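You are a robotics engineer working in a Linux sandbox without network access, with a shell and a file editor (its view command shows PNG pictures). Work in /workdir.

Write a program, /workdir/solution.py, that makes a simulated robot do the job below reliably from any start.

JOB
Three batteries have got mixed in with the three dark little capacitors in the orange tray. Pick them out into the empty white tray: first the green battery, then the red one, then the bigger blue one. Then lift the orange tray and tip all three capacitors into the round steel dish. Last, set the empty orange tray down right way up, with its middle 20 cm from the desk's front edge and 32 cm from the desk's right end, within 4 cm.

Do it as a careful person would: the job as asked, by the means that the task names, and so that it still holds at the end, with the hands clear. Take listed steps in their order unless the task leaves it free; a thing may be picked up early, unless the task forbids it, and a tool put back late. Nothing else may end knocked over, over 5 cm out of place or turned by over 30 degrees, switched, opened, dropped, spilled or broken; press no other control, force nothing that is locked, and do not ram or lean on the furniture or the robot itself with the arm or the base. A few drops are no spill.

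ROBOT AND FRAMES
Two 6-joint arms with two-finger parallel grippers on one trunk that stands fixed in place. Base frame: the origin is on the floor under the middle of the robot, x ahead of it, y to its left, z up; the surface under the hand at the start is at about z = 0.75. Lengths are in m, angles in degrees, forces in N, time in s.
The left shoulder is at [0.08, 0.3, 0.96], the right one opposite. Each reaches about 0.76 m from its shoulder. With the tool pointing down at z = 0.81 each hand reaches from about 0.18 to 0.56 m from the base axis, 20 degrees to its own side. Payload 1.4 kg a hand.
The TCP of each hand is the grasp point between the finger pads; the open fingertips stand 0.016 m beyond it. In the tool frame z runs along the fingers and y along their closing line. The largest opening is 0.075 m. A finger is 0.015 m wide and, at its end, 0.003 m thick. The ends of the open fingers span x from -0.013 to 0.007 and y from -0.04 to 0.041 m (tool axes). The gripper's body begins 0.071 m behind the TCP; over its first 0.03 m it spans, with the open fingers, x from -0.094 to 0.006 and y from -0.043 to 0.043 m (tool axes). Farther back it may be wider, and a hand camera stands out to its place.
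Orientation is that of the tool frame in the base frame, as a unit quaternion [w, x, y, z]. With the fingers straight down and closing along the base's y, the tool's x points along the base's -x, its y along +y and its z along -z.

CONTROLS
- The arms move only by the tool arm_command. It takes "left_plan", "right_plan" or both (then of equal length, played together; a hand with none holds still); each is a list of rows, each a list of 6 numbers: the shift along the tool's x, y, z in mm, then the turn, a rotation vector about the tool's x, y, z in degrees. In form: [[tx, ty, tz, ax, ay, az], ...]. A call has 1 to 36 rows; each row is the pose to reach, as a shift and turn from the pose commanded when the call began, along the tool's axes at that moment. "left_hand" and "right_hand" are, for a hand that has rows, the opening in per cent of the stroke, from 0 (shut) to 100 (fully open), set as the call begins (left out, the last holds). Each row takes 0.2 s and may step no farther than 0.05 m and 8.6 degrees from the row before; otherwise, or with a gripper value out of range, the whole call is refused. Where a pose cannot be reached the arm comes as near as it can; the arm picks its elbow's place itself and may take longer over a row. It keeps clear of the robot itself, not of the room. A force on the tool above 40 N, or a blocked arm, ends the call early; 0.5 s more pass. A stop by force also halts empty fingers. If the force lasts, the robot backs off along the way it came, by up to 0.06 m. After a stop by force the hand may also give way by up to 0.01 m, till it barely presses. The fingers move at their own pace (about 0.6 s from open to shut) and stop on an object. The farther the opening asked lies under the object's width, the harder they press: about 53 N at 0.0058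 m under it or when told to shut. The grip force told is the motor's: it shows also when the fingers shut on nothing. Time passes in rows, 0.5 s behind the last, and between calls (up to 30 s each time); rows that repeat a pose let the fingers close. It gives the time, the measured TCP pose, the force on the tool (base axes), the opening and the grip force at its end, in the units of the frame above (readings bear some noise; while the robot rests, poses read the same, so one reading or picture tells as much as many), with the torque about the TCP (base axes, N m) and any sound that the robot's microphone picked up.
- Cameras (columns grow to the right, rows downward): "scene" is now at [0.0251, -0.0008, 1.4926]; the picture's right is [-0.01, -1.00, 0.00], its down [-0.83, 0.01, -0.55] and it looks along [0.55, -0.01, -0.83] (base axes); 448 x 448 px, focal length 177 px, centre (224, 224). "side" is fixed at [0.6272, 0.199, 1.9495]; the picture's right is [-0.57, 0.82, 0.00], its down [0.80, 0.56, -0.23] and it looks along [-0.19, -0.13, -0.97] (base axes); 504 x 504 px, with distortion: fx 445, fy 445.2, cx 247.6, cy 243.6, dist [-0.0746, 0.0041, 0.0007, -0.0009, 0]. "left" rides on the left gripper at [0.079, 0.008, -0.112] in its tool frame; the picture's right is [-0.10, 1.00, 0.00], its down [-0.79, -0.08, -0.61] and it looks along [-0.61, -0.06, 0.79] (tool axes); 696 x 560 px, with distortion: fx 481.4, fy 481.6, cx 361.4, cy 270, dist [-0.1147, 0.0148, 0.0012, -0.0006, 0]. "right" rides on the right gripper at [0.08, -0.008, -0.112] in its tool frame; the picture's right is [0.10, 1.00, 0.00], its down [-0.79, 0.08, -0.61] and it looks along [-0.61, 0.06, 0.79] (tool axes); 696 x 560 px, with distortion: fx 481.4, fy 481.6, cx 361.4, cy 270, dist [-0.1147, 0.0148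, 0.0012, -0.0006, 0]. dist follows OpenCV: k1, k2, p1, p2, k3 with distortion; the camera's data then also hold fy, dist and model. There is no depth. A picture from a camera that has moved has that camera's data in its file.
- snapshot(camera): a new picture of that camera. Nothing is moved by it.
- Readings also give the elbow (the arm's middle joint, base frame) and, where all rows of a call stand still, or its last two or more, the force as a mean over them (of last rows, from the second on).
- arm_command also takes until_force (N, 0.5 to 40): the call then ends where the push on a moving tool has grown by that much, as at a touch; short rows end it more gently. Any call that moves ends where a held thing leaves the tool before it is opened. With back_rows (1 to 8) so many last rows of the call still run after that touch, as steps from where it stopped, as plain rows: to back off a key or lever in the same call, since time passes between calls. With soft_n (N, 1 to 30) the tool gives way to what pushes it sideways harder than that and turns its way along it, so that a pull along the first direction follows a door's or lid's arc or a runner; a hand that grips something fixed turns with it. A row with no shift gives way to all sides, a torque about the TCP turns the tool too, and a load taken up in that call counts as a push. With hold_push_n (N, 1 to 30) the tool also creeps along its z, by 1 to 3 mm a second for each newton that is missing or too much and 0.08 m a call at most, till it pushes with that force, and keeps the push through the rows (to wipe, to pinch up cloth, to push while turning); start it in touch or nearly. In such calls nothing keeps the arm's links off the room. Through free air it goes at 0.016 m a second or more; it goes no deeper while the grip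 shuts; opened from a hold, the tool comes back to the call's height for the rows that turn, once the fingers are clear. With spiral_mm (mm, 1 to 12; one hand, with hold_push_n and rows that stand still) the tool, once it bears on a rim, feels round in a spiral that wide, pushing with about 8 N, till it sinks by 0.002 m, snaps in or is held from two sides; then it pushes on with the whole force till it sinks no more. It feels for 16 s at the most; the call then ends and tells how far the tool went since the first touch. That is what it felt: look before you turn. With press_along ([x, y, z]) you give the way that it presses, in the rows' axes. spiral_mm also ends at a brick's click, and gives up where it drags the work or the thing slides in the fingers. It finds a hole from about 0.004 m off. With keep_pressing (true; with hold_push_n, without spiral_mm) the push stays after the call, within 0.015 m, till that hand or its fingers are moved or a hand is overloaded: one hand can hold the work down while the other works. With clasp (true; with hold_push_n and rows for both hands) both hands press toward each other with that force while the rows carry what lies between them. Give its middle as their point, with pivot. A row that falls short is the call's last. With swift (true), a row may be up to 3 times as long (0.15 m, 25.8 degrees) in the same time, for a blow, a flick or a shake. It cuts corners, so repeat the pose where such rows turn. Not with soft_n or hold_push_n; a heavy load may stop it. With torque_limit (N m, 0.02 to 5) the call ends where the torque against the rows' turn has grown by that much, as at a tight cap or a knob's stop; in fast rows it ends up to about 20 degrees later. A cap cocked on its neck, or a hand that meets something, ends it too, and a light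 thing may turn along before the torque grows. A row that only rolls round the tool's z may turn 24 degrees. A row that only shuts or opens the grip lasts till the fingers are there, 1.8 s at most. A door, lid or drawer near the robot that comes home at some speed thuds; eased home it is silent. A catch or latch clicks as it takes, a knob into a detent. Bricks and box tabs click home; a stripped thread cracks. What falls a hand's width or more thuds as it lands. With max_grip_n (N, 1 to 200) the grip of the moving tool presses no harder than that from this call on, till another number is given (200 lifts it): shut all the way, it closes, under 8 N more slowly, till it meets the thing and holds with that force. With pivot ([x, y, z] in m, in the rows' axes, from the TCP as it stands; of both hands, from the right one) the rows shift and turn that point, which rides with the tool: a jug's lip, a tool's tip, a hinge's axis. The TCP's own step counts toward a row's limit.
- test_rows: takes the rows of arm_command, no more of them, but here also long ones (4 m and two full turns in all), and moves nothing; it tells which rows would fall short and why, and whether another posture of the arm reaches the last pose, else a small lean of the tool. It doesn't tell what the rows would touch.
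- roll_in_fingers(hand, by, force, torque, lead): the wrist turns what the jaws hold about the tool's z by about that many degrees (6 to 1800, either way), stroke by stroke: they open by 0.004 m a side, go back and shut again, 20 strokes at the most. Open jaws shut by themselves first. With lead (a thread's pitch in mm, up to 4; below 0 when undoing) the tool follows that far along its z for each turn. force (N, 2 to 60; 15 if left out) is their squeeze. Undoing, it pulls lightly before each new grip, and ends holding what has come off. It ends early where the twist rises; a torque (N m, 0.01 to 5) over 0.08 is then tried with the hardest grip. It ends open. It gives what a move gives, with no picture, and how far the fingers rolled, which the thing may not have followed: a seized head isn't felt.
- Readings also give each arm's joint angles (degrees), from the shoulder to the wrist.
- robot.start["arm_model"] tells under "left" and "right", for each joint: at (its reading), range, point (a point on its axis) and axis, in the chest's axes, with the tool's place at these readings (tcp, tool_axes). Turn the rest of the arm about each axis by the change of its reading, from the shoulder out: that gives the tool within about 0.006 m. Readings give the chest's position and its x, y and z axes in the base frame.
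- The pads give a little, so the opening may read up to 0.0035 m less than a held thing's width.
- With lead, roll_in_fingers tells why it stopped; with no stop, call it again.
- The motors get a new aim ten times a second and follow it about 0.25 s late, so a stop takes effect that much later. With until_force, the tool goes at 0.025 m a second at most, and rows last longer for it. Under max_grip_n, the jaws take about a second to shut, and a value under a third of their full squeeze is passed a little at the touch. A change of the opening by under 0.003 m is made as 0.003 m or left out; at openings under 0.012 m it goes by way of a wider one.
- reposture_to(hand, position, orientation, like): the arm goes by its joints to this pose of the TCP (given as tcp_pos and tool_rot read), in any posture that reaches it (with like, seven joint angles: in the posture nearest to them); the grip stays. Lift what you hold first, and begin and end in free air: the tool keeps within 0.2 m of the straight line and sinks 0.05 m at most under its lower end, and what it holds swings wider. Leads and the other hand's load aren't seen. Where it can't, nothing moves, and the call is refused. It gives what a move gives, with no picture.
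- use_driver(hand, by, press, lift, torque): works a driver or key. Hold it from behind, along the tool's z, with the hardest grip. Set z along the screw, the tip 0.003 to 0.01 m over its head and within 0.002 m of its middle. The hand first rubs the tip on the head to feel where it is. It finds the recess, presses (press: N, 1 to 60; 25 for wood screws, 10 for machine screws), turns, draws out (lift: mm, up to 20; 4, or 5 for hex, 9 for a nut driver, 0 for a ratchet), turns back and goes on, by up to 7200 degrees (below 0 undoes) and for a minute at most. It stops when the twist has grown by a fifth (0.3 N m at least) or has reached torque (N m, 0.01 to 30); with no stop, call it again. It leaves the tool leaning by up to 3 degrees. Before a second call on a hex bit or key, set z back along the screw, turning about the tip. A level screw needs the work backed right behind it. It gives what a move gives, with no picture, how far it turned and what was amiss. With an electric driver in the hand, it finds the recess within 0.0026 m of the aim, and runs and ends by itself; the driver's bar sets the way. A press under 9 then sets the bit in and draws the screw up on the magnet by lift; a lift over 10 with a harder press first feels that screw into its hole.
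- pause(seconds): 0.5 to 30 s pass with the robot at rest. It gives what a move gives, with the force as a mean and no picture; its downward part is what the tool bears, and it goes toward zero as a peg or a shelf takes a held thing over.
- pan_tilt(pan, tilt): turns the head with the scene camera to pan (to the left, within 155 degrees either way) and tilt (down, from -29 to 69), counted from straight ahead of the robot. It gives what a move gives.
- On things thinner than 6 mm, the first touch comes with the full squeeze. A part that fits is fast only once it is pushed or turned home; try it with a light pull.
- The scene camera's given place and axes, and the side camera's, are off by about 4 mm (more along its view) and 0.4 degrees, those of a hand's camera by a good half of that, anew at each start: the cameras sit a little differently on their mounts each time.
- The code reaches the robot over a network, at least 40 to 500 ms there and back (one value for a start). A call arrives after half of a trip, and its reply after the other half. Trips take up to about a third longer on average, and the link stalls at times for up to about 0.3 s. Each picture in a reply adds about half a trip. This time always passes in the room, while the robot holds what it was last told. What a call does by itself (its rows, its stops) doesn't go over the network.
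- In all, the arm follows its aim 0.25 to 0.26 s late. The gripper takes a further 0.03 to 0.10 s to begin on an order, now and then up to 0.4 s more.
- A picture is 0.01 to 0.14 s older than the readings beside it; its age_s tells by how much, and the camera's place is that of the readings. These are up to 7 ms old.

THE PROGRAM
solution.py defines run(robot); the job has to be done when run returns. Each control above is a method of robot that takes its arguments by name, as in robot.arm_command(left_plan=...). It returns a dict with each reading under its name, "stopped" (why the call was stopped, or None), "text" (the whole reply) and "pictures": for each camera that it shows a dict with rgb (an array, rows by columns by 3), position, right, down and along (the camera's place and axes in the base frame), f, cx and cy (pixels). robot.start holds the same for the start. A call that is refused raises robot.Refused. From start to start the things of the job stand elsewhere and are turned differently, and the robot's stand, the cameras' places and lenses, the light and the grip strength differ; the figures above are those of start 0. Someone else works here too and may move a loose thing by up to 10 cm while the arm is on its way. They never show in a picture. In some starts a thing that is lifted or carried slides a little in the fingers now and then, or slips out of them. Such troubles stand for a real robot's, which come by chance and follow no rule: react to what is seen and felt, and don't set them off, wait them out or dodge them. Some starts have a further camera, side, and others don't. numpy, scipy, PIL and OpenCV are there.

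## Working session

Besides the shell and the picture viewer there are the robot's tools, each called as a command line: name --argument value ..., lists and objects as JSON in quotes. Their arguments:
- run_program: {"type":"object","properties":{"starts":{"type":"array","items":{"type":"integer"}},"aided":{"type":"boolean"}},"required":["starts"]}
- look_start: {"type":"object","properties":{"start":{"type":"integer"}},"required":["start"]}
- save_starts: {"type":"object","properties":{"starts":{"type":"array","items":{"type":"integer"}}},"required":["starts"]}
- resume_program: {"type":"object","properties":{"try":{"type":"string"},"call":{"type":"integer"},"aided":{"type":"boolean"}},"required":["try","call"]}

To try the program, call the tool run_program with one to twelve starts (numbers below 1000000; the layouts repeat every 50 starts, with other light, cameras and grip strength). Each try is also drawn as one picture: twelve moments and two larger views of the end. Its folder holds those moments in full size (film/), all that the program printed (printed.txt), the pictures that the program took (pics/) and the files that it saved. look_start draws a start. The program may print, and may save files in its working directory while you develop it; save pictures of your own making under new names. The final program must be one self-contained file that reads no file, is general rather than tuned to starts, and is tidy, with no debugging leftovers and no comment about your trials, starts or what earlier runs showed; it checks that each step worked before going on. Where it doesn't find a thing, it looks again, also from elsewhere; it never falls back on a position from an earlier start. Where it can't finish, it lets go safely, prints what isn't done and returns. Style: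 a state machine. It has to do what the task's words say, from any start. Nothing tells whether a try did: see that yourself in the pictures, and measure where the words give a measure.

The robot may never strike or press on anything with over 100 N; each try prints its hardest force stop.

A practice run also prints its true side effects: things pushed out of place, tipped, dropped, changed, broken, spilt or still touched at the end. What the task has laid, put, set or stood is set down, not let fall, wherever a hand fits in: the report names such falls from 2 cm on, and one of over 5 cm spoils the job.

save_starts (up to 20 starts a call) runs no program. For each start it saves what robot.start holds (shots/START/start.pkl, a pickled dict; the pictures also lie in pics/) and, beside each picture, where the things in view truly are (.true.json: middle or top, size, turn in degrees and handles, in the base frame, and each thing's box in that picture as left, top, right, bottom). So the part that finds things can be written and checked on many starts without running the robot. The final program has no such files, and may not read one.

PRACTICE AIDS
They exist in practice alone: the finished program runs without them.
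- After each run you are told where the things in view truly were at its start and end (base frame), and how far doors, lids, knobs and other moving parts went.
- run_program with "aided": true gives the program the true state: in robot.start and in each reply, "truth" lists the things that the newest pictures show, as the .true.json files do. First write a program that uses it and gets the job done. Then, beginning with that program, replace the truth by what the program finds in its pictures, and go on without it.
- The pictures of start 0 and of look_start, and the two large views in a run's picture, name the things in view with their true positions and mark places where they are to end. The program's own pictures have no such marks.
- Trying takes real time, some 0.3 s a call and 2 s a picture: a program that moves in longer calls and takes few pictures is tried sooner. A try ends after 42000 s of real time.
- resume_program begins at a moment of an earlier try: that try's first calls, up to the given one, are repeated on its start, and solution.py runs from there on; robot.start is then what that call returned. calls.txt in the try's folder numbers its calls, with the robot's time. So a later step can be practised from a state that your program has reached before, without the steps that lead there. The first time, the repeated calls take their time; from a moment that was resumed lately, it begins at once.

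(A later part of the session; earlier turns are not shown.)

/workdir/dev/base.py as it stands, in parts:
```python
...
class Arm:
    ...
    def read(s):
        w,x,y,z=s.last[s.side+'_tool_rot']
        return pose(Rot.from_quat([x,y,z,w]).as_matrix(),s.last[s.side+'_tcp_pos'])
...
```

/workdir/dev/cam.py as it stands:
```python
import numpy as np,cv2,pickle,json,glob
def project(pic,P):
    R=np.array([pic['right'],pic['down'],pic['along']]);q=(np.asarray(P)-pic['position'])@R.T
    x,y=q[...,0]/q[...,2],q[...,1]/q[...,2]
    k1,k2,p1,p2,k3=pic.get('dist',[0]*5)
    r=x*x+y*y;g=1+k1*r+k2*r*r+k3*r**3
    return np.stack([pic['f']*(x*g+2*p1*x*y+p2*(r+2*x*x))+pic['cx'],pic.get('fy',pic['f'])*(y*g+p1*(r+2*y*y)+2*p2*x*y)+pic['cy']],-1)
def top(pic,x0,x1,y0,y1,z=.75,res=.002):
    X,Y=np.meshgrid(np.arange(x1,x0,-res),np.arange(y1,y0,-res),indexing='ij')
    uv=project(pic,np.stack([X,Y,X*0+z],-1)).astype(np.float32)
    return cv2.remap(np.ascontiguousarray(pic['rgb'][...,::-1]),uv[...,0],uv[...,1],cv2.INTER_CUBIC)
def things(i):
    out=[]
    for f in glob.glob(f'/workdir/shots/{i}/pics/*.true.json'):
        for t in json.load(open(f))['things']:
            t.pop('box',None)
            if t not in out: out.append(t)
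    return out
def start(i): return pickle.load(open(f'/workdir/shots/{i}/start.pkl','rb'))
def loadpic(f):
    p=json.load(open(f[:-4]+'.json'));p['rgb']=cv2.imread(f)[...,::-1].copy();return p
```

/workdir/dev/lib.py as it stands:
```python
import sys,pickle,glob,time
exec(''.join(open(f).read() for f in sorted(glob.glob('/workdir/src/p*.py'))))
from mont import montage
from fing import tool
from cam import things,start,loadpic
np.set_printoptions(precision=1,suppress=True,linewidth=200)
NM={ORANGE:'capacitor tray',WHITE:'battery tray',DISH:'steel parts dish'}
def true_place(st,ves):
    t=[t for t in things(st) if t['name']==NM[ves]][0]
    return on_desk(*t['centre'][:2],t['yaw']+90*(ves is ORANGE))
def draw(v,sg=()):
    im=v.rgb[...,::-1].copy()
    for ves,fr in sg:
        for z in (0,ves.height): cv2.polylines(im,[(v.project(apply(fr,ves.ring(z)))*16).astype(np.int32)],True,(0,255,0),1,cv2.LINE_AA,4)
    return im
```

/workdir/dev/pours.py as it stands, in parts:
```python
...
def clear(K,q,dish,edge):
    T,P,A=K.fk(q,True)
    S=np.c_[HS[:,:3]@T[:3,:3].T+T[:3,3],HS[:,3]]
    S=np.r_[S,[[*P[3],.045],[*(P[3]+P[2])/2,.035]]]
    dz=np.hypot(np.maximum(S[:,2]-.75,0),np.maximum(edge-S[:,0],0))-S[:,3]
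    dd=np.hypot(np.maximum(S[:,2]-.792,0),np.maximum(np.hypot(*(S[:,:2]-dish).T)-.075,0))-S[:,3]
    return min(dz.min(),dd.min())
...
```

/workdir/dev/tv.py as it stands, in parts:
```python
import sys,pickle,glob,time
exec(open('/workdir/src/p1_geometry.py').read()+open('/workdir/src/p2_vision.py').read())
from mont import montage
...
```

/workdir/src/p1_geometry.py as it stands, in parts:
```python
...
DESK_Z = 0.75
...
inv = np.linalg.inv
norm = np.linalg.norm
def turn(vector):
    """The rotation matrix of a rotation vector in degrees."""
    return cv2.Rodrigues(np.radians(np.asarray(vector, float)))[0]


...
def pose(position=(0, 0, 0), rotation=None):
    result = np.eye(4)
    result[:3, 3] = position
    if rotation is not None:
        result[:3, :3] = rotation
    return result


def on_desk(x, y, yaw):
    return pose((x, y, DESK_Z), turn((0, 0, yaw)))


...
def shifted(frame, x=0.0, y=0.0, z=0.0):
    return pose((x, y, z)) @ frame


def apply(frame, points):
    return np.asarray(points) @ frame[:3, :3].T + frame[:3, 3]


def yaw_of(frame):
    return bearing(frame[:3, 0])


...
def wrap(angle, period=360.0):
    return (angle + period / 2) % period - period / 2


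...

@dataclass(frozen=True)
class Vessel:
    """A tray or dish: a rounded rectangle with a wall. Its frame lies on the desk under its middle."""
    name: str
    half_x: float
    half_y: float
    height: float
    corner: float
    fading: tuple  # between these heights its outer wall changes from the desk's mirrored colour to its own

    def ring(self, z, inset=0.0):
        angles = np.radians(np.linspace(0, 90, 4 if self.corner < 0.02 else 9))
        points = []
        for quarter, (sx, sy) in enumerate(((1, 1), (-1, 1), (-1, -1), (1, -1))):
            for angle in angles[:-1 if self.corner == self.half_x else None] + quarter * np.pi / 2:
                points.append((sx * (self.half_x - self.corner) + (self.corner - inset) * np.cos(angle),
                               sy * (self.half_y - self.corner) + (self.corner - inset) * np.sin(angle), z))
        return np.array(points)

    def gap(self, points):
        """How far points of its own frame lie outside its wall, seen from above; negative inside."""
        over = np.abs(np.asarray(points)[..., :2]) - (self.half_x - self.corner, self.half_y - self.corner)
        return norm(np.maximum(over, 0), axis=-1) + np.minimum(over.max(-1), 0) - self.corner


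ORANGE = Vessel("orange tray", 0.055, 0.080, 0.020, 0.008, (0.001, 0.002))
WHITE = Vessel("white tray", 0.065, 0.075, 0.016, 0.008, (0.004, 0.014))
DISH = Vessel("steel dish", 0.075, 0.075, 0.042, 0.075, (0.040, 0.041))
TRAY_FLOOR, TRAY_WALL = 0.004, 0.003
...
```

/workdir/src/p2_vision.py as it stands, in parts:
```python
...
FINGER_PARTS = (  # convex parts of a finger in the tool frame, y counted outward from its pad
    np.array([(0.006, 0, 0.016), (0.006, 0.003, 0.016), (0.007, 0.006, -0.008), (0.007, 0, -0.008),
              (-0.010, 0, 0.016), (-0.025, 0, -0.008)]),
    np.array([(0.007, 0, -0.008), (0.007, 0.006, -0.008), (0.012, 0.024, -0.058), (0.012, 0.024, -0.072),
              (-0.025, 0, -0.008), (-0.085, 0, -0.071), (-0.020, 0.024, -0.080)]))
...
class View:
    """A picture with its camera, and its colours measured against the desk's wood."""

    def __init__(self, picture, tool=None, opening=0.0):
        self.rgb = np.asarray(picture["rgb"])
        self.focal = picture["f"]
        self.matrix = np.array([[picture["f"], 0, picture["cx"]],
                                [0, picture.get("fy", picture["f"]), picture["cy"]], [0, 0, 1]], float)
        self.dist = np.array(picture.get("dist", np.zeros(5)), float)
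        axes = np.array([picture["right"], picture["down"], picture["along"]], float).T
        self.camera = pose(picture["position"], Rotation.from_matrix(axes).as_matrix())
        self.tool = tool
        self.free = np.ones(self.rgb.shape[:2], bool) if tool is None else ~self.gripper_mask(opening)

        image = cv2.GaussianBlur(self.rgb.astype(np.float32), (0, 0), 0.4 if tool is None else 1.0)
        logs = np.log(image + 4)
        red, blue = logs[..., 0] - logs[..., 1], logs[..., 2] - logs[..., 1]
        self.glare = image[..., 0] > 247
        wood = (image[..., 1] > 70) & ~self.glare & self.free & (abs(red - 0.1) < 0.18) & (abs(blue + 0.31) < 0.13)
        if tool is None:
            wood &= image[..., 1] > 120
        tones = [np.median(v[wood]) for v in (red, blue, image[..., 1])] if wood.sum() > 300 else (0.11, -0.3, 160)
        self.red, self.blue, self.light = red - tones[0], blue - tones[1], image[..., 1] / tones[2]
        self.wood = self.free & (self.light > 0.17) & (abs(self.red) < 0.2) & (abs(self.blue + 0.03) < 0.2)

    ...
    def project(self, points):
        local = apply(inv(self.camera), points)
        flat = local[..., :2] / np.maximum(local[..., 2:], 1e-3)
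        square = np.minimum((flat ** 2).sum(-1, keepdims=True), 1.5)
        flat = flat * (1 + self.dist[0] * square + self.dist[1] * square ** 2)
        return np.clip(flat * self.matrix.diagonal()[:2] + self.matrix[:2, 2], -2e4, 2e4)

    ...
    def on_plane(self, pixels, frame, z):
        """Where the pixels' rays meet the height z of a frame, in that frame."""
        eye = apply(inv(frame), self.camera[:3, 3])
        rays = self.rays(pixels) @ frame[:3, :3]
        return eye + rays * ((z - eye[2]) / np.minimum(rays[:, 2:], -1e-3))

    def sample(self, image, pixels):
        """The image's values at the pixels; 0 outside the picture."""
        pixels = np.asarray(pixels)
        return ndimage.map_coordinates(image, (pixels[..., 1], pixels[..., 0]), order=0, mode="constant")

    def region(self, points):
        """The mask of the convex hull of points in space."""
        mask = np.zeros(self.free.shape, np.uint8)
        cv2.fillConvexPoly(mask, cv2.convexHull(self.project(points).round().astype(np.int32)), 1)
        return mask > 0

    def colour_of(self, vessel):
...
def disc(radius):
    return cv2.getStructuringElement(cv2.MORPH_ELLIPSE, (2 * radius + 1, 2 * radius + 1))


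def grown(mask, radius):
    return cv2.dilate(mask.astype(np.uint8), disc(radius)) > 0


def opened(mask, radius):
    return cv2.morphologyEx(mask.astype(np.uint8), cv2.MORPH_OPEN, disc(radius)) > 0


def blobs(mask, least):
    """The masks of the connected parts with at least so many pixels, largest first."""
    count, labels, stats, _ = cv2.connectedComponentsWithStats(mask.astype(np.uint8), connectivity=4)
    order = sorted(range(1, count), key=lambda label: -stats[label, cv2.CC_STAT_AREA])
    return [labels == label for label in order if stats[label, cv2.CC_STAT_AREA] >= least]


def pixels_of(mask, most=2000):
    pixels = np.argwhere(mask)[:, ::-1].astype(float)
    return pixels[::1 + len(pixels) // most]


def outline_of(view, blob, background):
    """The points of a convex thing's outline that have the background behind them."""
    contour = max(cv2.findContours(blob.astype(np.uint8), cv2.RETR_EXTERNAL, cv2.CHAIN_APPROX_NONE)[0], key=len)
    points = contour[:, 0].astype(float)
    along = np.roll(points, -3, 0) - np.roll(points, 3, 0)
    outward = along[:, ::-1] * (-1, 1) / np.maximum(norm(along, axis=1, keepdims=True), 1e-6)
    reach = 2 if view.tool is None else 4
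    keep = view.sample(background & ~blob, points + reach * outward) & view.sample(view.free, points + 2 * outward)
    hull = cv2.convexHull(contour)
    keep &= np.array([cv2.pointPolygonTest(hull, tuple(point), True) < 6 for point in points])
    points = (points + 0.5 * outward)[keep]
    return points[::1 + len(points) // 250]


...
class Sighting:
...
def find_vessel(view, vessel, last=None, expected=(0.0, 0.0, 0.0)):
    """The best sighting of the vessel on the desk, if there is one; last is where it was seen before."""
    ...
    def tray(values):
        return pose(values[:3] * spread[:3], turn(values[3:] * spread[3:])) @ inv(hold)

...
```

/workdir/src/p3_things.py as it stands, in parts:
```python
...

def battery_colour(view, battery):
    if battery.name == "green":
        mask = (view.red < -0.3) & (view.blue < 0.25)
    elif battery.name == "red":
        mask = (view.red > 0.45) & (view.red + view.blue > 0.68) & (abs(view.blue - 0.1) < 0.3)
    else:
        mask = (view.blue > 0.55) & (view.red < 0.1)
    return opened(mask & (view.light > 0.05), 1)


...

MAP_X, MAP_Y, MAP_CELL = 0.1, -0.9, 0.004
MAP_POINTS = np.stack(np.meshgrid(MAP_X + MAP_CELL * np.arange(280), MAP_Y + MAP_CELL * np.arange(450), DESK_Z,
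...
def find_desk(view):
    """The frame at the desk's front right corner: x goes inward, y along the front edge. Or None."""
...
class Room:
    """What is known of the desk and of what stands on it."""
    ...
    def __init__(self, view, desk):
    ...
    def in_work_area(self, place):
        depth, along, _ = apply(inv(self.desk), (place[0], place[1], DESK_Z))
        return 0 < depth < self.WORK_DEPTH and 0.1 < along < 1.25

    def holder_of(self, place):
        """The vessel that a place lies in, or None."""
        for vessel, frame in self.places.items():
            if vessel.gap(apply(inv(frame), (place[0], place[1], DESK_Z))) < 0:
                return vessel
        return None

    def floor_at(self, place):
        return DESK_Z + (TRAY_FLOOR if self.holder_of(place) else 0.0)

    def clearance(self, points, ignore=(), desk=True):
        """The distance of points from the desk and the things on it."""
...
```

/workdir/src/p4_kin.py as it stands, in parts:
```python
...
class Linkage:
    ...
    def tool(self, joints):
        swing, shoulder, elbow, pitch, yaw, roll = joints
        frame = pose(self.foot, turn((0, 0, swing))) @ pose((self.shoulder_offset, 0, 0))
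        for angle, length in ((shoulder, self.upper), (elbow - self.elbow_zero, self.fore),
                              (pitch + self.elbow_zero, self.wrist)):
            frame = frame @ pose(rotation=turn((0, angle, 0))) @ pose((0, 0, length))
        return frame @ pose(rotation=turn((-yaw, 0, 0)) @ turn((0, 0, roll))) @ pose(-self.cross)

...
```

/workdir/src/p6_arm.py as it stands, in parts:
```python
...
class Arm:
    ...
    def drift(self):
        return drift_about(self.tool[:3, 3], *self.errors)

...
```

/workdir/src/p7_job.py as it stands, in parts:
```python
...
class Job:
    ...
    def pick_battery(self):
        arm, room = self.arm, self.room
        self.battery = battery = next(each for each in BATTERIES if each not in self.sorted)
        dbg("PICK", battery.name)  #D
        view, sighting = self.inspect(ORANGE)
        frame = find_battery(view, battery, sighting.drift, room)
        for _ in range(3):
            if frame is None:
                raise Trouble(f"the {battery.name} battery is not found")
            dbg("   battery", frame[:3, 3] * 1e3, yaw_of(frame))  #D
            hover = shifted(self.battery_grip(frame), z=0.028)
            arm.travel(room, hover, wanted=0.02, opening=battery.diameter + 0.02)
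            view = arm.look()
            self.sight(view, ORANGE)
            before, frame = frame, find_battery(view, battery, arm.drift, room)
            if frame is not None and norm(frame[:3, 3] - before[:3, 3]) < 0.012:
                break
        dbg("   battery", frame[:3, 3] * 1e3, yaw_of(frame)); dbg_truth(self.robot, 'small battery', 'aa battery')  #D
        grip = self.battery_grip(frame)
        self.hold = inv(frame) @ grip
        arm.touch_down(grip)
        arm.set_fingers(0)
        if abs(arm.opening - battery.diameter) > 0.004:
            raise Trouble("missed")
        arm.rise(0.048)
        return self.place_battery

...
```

```bash
cd /workdir && cp -r src src_v1 && python3 - <<'E'
import re
p='src/p1_geometry.py'; s=open(p).read()
a=s.index('@dataclass(frozen=True)\nclass Battery')
s=s[:a]+'''@dataclass(frozen=True)
class Part:
    """A small cylinder that lies on its side, and the tray that it is to be put in."""
    name: str
    length: float
    diameter: float
    thinnest: float
    home: Vessel

    def outline(self, extra=0.0):
        """Points round it, seen from above, with its ends drawn out by extra."""
        return rectangle(self.length / 2 + extra, self.diameter / 2)


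GREEN = Part("green battery", 0.044, 0.0105, 0.0105, WHITE)
RED = Part("red battery", 0.044, 0.0105, 0.0105, WHITE)
BLUE = Part("blue battery", 0.050, 0.0145, 0.0145, WHITE)
CAPACITOR = Part("spilt capacitor", 0.018, 0.012, 0.007, ORANGE)
BATTERIES = (GREEN, RED, BLUE)
'''
s=s.replace('''@dataclass(frozen=True)
class Vessel:''','''def rectangle(half_x, half_y):
    """Points close together along the sides of a level rectangle."""
    corners = np.array([(1, 1, 0), (-1, 1, 0), (-1, -1, 0), (1, -1, 0)]) * (half_x, half_y, 0)
    return np.vstack([np.linspace(start, end, int(norm(end - start) / 0.003) + 2)
                      for start, end in zip(corners, np.roll(corners, -1, 0))])


@dataclass(frozen=True)
class Vessel:''')
open(p,'w').write(s)

p='src/p2_vision.py'; s=open(p).read()
s=s.replace('''np.array([(0.006, 0, 0.016), (0.006, 0.003, 0.016), (0.007, 0.006, -0.008), (0.007, 0, -0.008),
              (-0.010, 0, 0.016), (-0.025, 0, -0.008)]),''','''np.array([(0.006, 0, 0.0145), (0.006, 0.003, 0.0145), (0.007, 0.006, -0.009), (0.007, 0, -0.009),
              (-0.010, 0, 0.0145), (-0.025, 0, -0.009)]),''')
s=s.replace("def __init__(self, picture, tool=None, opening=0.0):","def __init__(self, picture, tool=None, opening=0.0, mount=(0, 0, 0)):")
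s=s.replace('''        self.tool = tool
''','''        self.tool = tool
        if tool is not None:
            self.camera[:3, 3] += tool[:3, :3] @ mount
''')
s=s.replace('''def outline_of(view''','''def find_mount(view, opening):
    """How clearly the open fingertips show, and how far they show the camera to be off its mount (tool axes)."""
    image = np.log(cv2.GaussianBlur(view.rgb.max(2).astype(np.float32), (0, 0), 0.8) + 10)
    tips, seen, contrasts = [], [], []
    for side in (1, -1):
        finger = apply(view.tool, (FINGER_PARTS[0] + (0, opening / 2, 0)) * (1, side, 1))
        tips.append(finger[:2].mean(0))
        pixel = view.project(tips[-1])
        left, top = (pixel - (60, 45)).astype(int)
        window = np.s_[top:top + 120, left:left + 120]
        shape = view.region(finger)[window].astype(np.float32)
        edges = (cv2.GaussianBlur(shape, (0, 0), 2.0) - shape)[25:95, 25:95]
        match = cv2.matchTemplate(image[window], edges, cv2.TM_CCOEFF) / abs(edges).sum()
        _, contrast, _, shift = cv2.minMaxLoc(match)
        seen.append(pixel + shift - 25)
        contrasts.append(contrast)
    error = least_squares(lambda trial: (view.project(tips - trial) - seen).ravel(), np.zeros(3), x_scale=1e-3).x
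    return min(contrasts) * (norm(error) < 0.012), error @ view.tool[:3, :3]


def outline_of(view''')
open(p,'w').write(s)

p='src/p3_things.py'; s=open(p).read()
a=s.index('def battery_colour'); b=s.index('MAP_X, MAP_Y')
s=s[:a]+'''PATCH = np.stack(np.meshgrid(np.arange(-45, 46), np.arange(-45, 46), 0, indexing="ij"), -1)[:, :, 0] / 1000


def part_colour(view, part):
    if part is GREEN:
        mask = (view.red < -0.3) & (view.blue < 0.25)
    elif part is RED:
        mask = (view.red > 0.45) & (view.red + view.blue > 0.68) & (abs(view.blue - 0.1) < 0.3)
    elif part is BLUE:
        mask = (view.blue > 0.55) & (view.red < 0.1)
    else:
        return opened((view.light < 0.25) | (view.blue > 0.25), 1)
    return opened(mask & (view.light > 0.05), 1)


def bare_floor(view, vessel):
    """Where the picture has the colour of a vessel's floor, or of the desk."""
    if vessel is ORANGE:
        return view.red - view.blue > 0.1
    return view.wood if vessel is None else view.colour_of(vessel)


def match_cylinder(evidence, part):
    """The level pose in a patch, with x along the part, at which the part covers the most evidence."""
    def match(yaw):
        along, across, _ = np.moveaxis(PATCH[15:-15, 15:-15] @ turn((0, 0, yaw)), -1, 0)
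        shape = np.maximum(1 - (across / (0.65 * part.diameter)) ** 2, 0)
        shape *= np.clip((part.length / 2 - abs(along)) * 1000, 0, 1)
        scores = cv2.filter2D(evidence, -1, shape / shape.sum(), borderType=cv2.BORDER_CONSTANT)
        return scores.max(), yaw, scores.argmax()

    rough = max(match(yaw) for yaw in range(0, 180, 10))[1]
    _, yaw, cell = max(match(yaw) for yaw in range(rough - 6, rough + 7))
    return pose(PATCH.reshape(-1, 3)[cell], turn((0, 0, yaw)))


def find_part(view, part, drift, room):
    """The level frame under the lying part, with x along it, or None."""
    own = part_colour(view, part) & view.free
    own = cv2.morphologyEx(own.astype(np.uint8), cv2.MORPH_CLOSE, disc(5)) > 0
    others = np.any([part_colour(view, other) for other in BATTERIES], axis=0)
    best = (0.3, None)
    for blob in blobs(grown(own, 4), 250)[:10]:
        place = view.on_plane(pixels_of(blob), drift, DESK_Z + 0.008).mean(0)
        holder, floor = room.holder_of(place), room.floor_at(place)
        if not room.in_work_area(place) or holder is DISH or (part is CAPACITOR and not room.is_bare(place)):
            continue
        place[2] = floor + part.diameter / 2
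        pixels = view.project(apply(drift, PATCH + place))
        coloured = view.sample(own & blob, pixels)
        bare = view.sample(bare_floor(view, holder) | others, pixels)
        frame = match_cylinder(np.where(coloured, 1.0, (0.4 - bare) * view.sample(view.free, pixels)), part)
        along, across, _ = np.moveaxis(abs(apply(inv(frame), PATCH)), -1, 0)
        inside = (along < part.length / 2) & (across < part.diameter / 2)
        around = (along > part.length / 2 + 0.008) | (across > part.diameter / 2 + 0.005)
        score = (coloured[inside].sum() - 2 * coloured[around].sum()) / inside.sum()
        if score > best[0]:
            frame = shifted(frame, *place)
            eye = apply(inv(drift @ frame), view.camera[:3, 3])
            best = (score, frame @ pose((0.4 * part.diameter * eye[0] / eye[2], 0, -part.diameter / 2)))
    return best[1]


def tray_contents(view, sighting):
    """Level points on whatever lies in the orange tray."""
    opening = view.region(apply(sighting.frame, ORANGE.ring(ORANGE.height, 0.002)))
    things = opened(opening & view.free & (~bare_floor(view, ORANGE) | part_colour(view, RED)), 1)
    if not things.any():
        return np.empty((0, 3))
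    return view.on_plane(pixels_of(things), sighting.drift, DESK_Z + TRAY_FLOOR + 0.007)


'''+s[b:]
s=s.replace('''    def floor_at(self, place):''','''    def is_bare(self, place):
        """Whether a place is on the open desk, where nothing stood at first."""
        return self.clearance(np.array([(place[0], place[1], DESK_Z)]), desk=False)[0] > 0.003

    def floor_at(self, place):''')
open(p,'w').write(s)
E
cat > dev/rp.py <<'E'
from lib import *
import builtins,os,re
builtins.dbg=lambda *a:None
_c={}
def load(run):
    if run not in _c:
        _c.clear(); _c[run]=pickle.load(open(f'/workdir/runs/{run}/log.pkl','rb'))
    return _c[run]
def views(run):
    """call number -> View"""
    st,calls=load(run);last=st;out={};mt={}
    for c in ('left','right'):
        try: mt[c]=find_mount(View(st['pictures'][c],tool(st,c),.075),st[c+'_grip_width'])[1]
        except Exception: mt[c]=np.zeros(3)
    for i,(name,kw,r) in enumerate(calls,1):
        if name=='snapshot':
            c=kw['camera'];p=r['pictures'][c]
            out[i]=(lambda p=p,c=c,last=last:View(p) if c in('scene','side') else View(p,tool(last,c),last[c+'_grip_width'],mt[c]))
        elif 'left_tcp_pos' in r: last=r
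    return out
def truth_at(run,i):
    return load(run)[1][i-1][2].get('truth')
def runs(*pre): return [r for r in sorted(os.listdir('/workdir/runs')) if r[:3] in pre and os.path.exists(f'/workdir/runs/{r}/log.pkl')]
E
cat > dev/t_part.py <<'E'
from rp import *
E_=[];miss=0;ims=[];t0=time.time()
for run in runs(*sys.argv[1:]):
    st,calls=load(run);vs=views(run)
    v=vs[3]();room=Room(v,find_desk(v))
    for k in vs:
        if calls[k-1][1]['camera']!='left' or k>60: continue
        tr=[t for t in truth_at(run,k) if 'centre' in t];v=vs[k]()
        for ves in (ORANGE,WHITE):
            tv=[t for t in tr if t['name']==NM[ves]]
            if not tv or norm(v.tool[:2,3]-tv[0]['centre'][:2])>.1: continue
            T=on_desk(*tv[0]['centre'][:2],tv[0]['yaw']+90*(ves is ORANGE))
            sg=find_vessel(v,ves,T,(0,1,0))
            if not sg: continue
            room.places[ves]=sg.level
            L=sg.level@pose(rotation=turn((0,0,180*(abs(wrap(yaw_of(sg.level)-yaw_of(T)))>90))))
            bs=[t for t in tr if t['name'] in('small battery','aa battery') and ves.gap(apply(inv(T),t['centre']))<0 and t['centre'][2]<.765]
            fs={b:find_part(v,b,sg.drift,room) for b in BATTERIES}
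            fs={b:T@inv(L)@f for b,f in fs.items() if f is not None and room.holder_of(f[:2,3]) is ves}
            for t in bs:
                c=[(norm(f[:2,3]-t['centre'][:2]),b,f) for b,f in fs.items() if (b is BLUE)==(t['name'][0]=='a')]
                if not c or min(c,key=lambda e:e[0])[0]>.012:
                    px=v.project(apply(sg.drift@L@inv(T),t['centre']))
                    print('miss',run,k,t['name'],ves.name,px,v.sample(v.free,px[None]));continue
                _,b,f=min(c,key=lambda e:e[0]);d=(f[:3,3]-t['centre'])@turn((0,0,t['yaw']))
                E_.append((ves is ORANGE,BATTERIES.index(b),d[0]*1e3,d[1]*1e3,wrap(yaw_of(f)-t['yaw'],180)))
            if len(fs)>len(bs): print('extra',run,k,[b.name for b in fs])
E_=np.array(E_)
for o in (1,0):
    for b in range(3):
        e=E_[(E_[:,0]==o)&(E_[:,1]==b)][:,2:];print(o,b,len(e),e.mean(0),e.std(0),abs(e).max(0))
print(time.time()-t0)
E
cd dev && python3 t_part.py 009 010
```

```text
extra 009_start2 48 ['green battery', 'red battery', 'blue battery']
extra 009_start3 48 ['green battery', 'red battery', 'blue battery']
extra 009_start6 48 ['green battery', 'red battery', 'blue battery']
extra 010_start10 16 ['green battery']
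miss 010_start10 48 small battery orange tray [498.4 188.3] [ True]
miss 010_start10 48 small battery orange tray [446.8 191.9] [ True]
miss 010_start10 55 small battery orange tray [432.9 185.1] [ True]
miss 010_start10 55 small battery orange tray [390.7 181.3] [ True]
miss 010_start10 57 small battery orange tray [432.5 184.5] [ True]
miss 010_start10 57 small battery orange tray [390.4 180.7] [ True]
miss 010_start10 59 small battery orange tray [432.2 184.1] [ True]
miss 010_start10 59 small battery orange tray [390.  180.3] [ True]
miss 010_start10 60 small battery orange tray [432.1 184.1] [ True]
miss 010_start10 60 small battery orange tray [390.  180.3] [ True]
extra 010_start11 16 ['green battery']
miss 010_start11 48 small battery orange tray [509.3 193.5] [ True]
miss 010_start11 48 small battery orange tray [441.4 213.7] [ True]
miss 010_start11 55 small battery orange tray [433.6 192.7] [ True]
miss 010_start11 55 small battery orange tray [377.4 205.6] [ True]
miss 010_start11 57 small battery orange tray [433.6 192.2] [ True]
miss 010_start11 57 small battery orange tray [377.4 205.2] [ True]
miss 010_start11 59 small battery orange tray [433.3 192.1] [ True]
miss 010_start11 59 small battery orange tray [377.1 205.1] [ True]
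miss 010_start11 60 small battery orange tray [433.6 192. ] [ True]
miss 010_start11 60 small battery orange tray [377.4 205.1] [ True]
extra 010_start12 48 ['green battery', 'red battery', 'blue battery']
extra 010_start2 48 ['green battery', 'red battery', 'blue battery']
miss 010_start4 50 aa battery orange tray [353.3 175.7] [ True]
extra 010_start6 50 ['green battery', 'red battery', 'blue battery']
extra 010_start8 48 ['green battery', 'red battery', 'blue battery']
1 0 28 [-2.9 -0.3  0.1] [0.4 0.2 0.7] [3.5 1.  1.8]
1 1 58 [-2.4 -0.6 -1. ] [0.6 0.7 1.1] [4.2 3.3 5. ]
1 2 85 [ 1.2 -1.1 -1.4] [1.3 0.8 1.3] [5.9 3.6 4.3]
0 0 28 [-0.5  0.1  0.1] [0.5 0.6 0.7] [1.3 1.4 2.1]
0 1 16 [-0.7  0.1 -0.1] [0.5 0.6 0.7] [1.8 1.4 1.7]
0 2 8 [ 2.9  0.6 -2.5] [2.4 1.2 2.7] [8.5 3.2 9.4]
78.67978096008301
```

```bash
cd /workdir/dev && python3 - <<'E'
s=open('t_part.py').read()
s=s.replace("            if len(fs)>len(bs)","""                if abs(d[1])>.002 and ves is ORANGE:
                    G=sg.drift@L@inv(T);im=v.rgb[...,::-1].copy()
                    for fr,col in ((f,(0,255,0)),(pose((*t['centre'][:2],f[2,3]),turn((0,0,t['yaw']))),(0,255,255))):
                        cv2.polylines(im,[v.project(apply(G@fr,b.outline()+(0,0,b.diameter/2))).round().astype(np.int32)],True,col,1)
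                    c=v.project(apply(G,t['centre'])).astype(int);im=np.pad(im,((100,100),(100,100),(0,0)))
                    im=im[c[1]:c[1]+200,c[0]:c[0]+200].copy();cv2.putText(im,f'{run[9:]} {k} {d[1]*1e3:.1f}',(2,14),0,.5,(255,255,255));ims.append(im)
            if 0 and len(fs)>len(bs)""").replace("print('miss'","0 and print('miss'")
s+="""
ims=ims[:18]+[ims[0]*0]*(-len(ims[:18])%6)
cv2.imwrite('/tmp/a.png',np.vstack([np.hstack(ims[i:i+6]) for i in range(0,len(ims),6)]))
"""
open('t_part.py','w').write(s)
E
python3 t_part.py 010 | tail -1
```

```text
54.36643433570862
```

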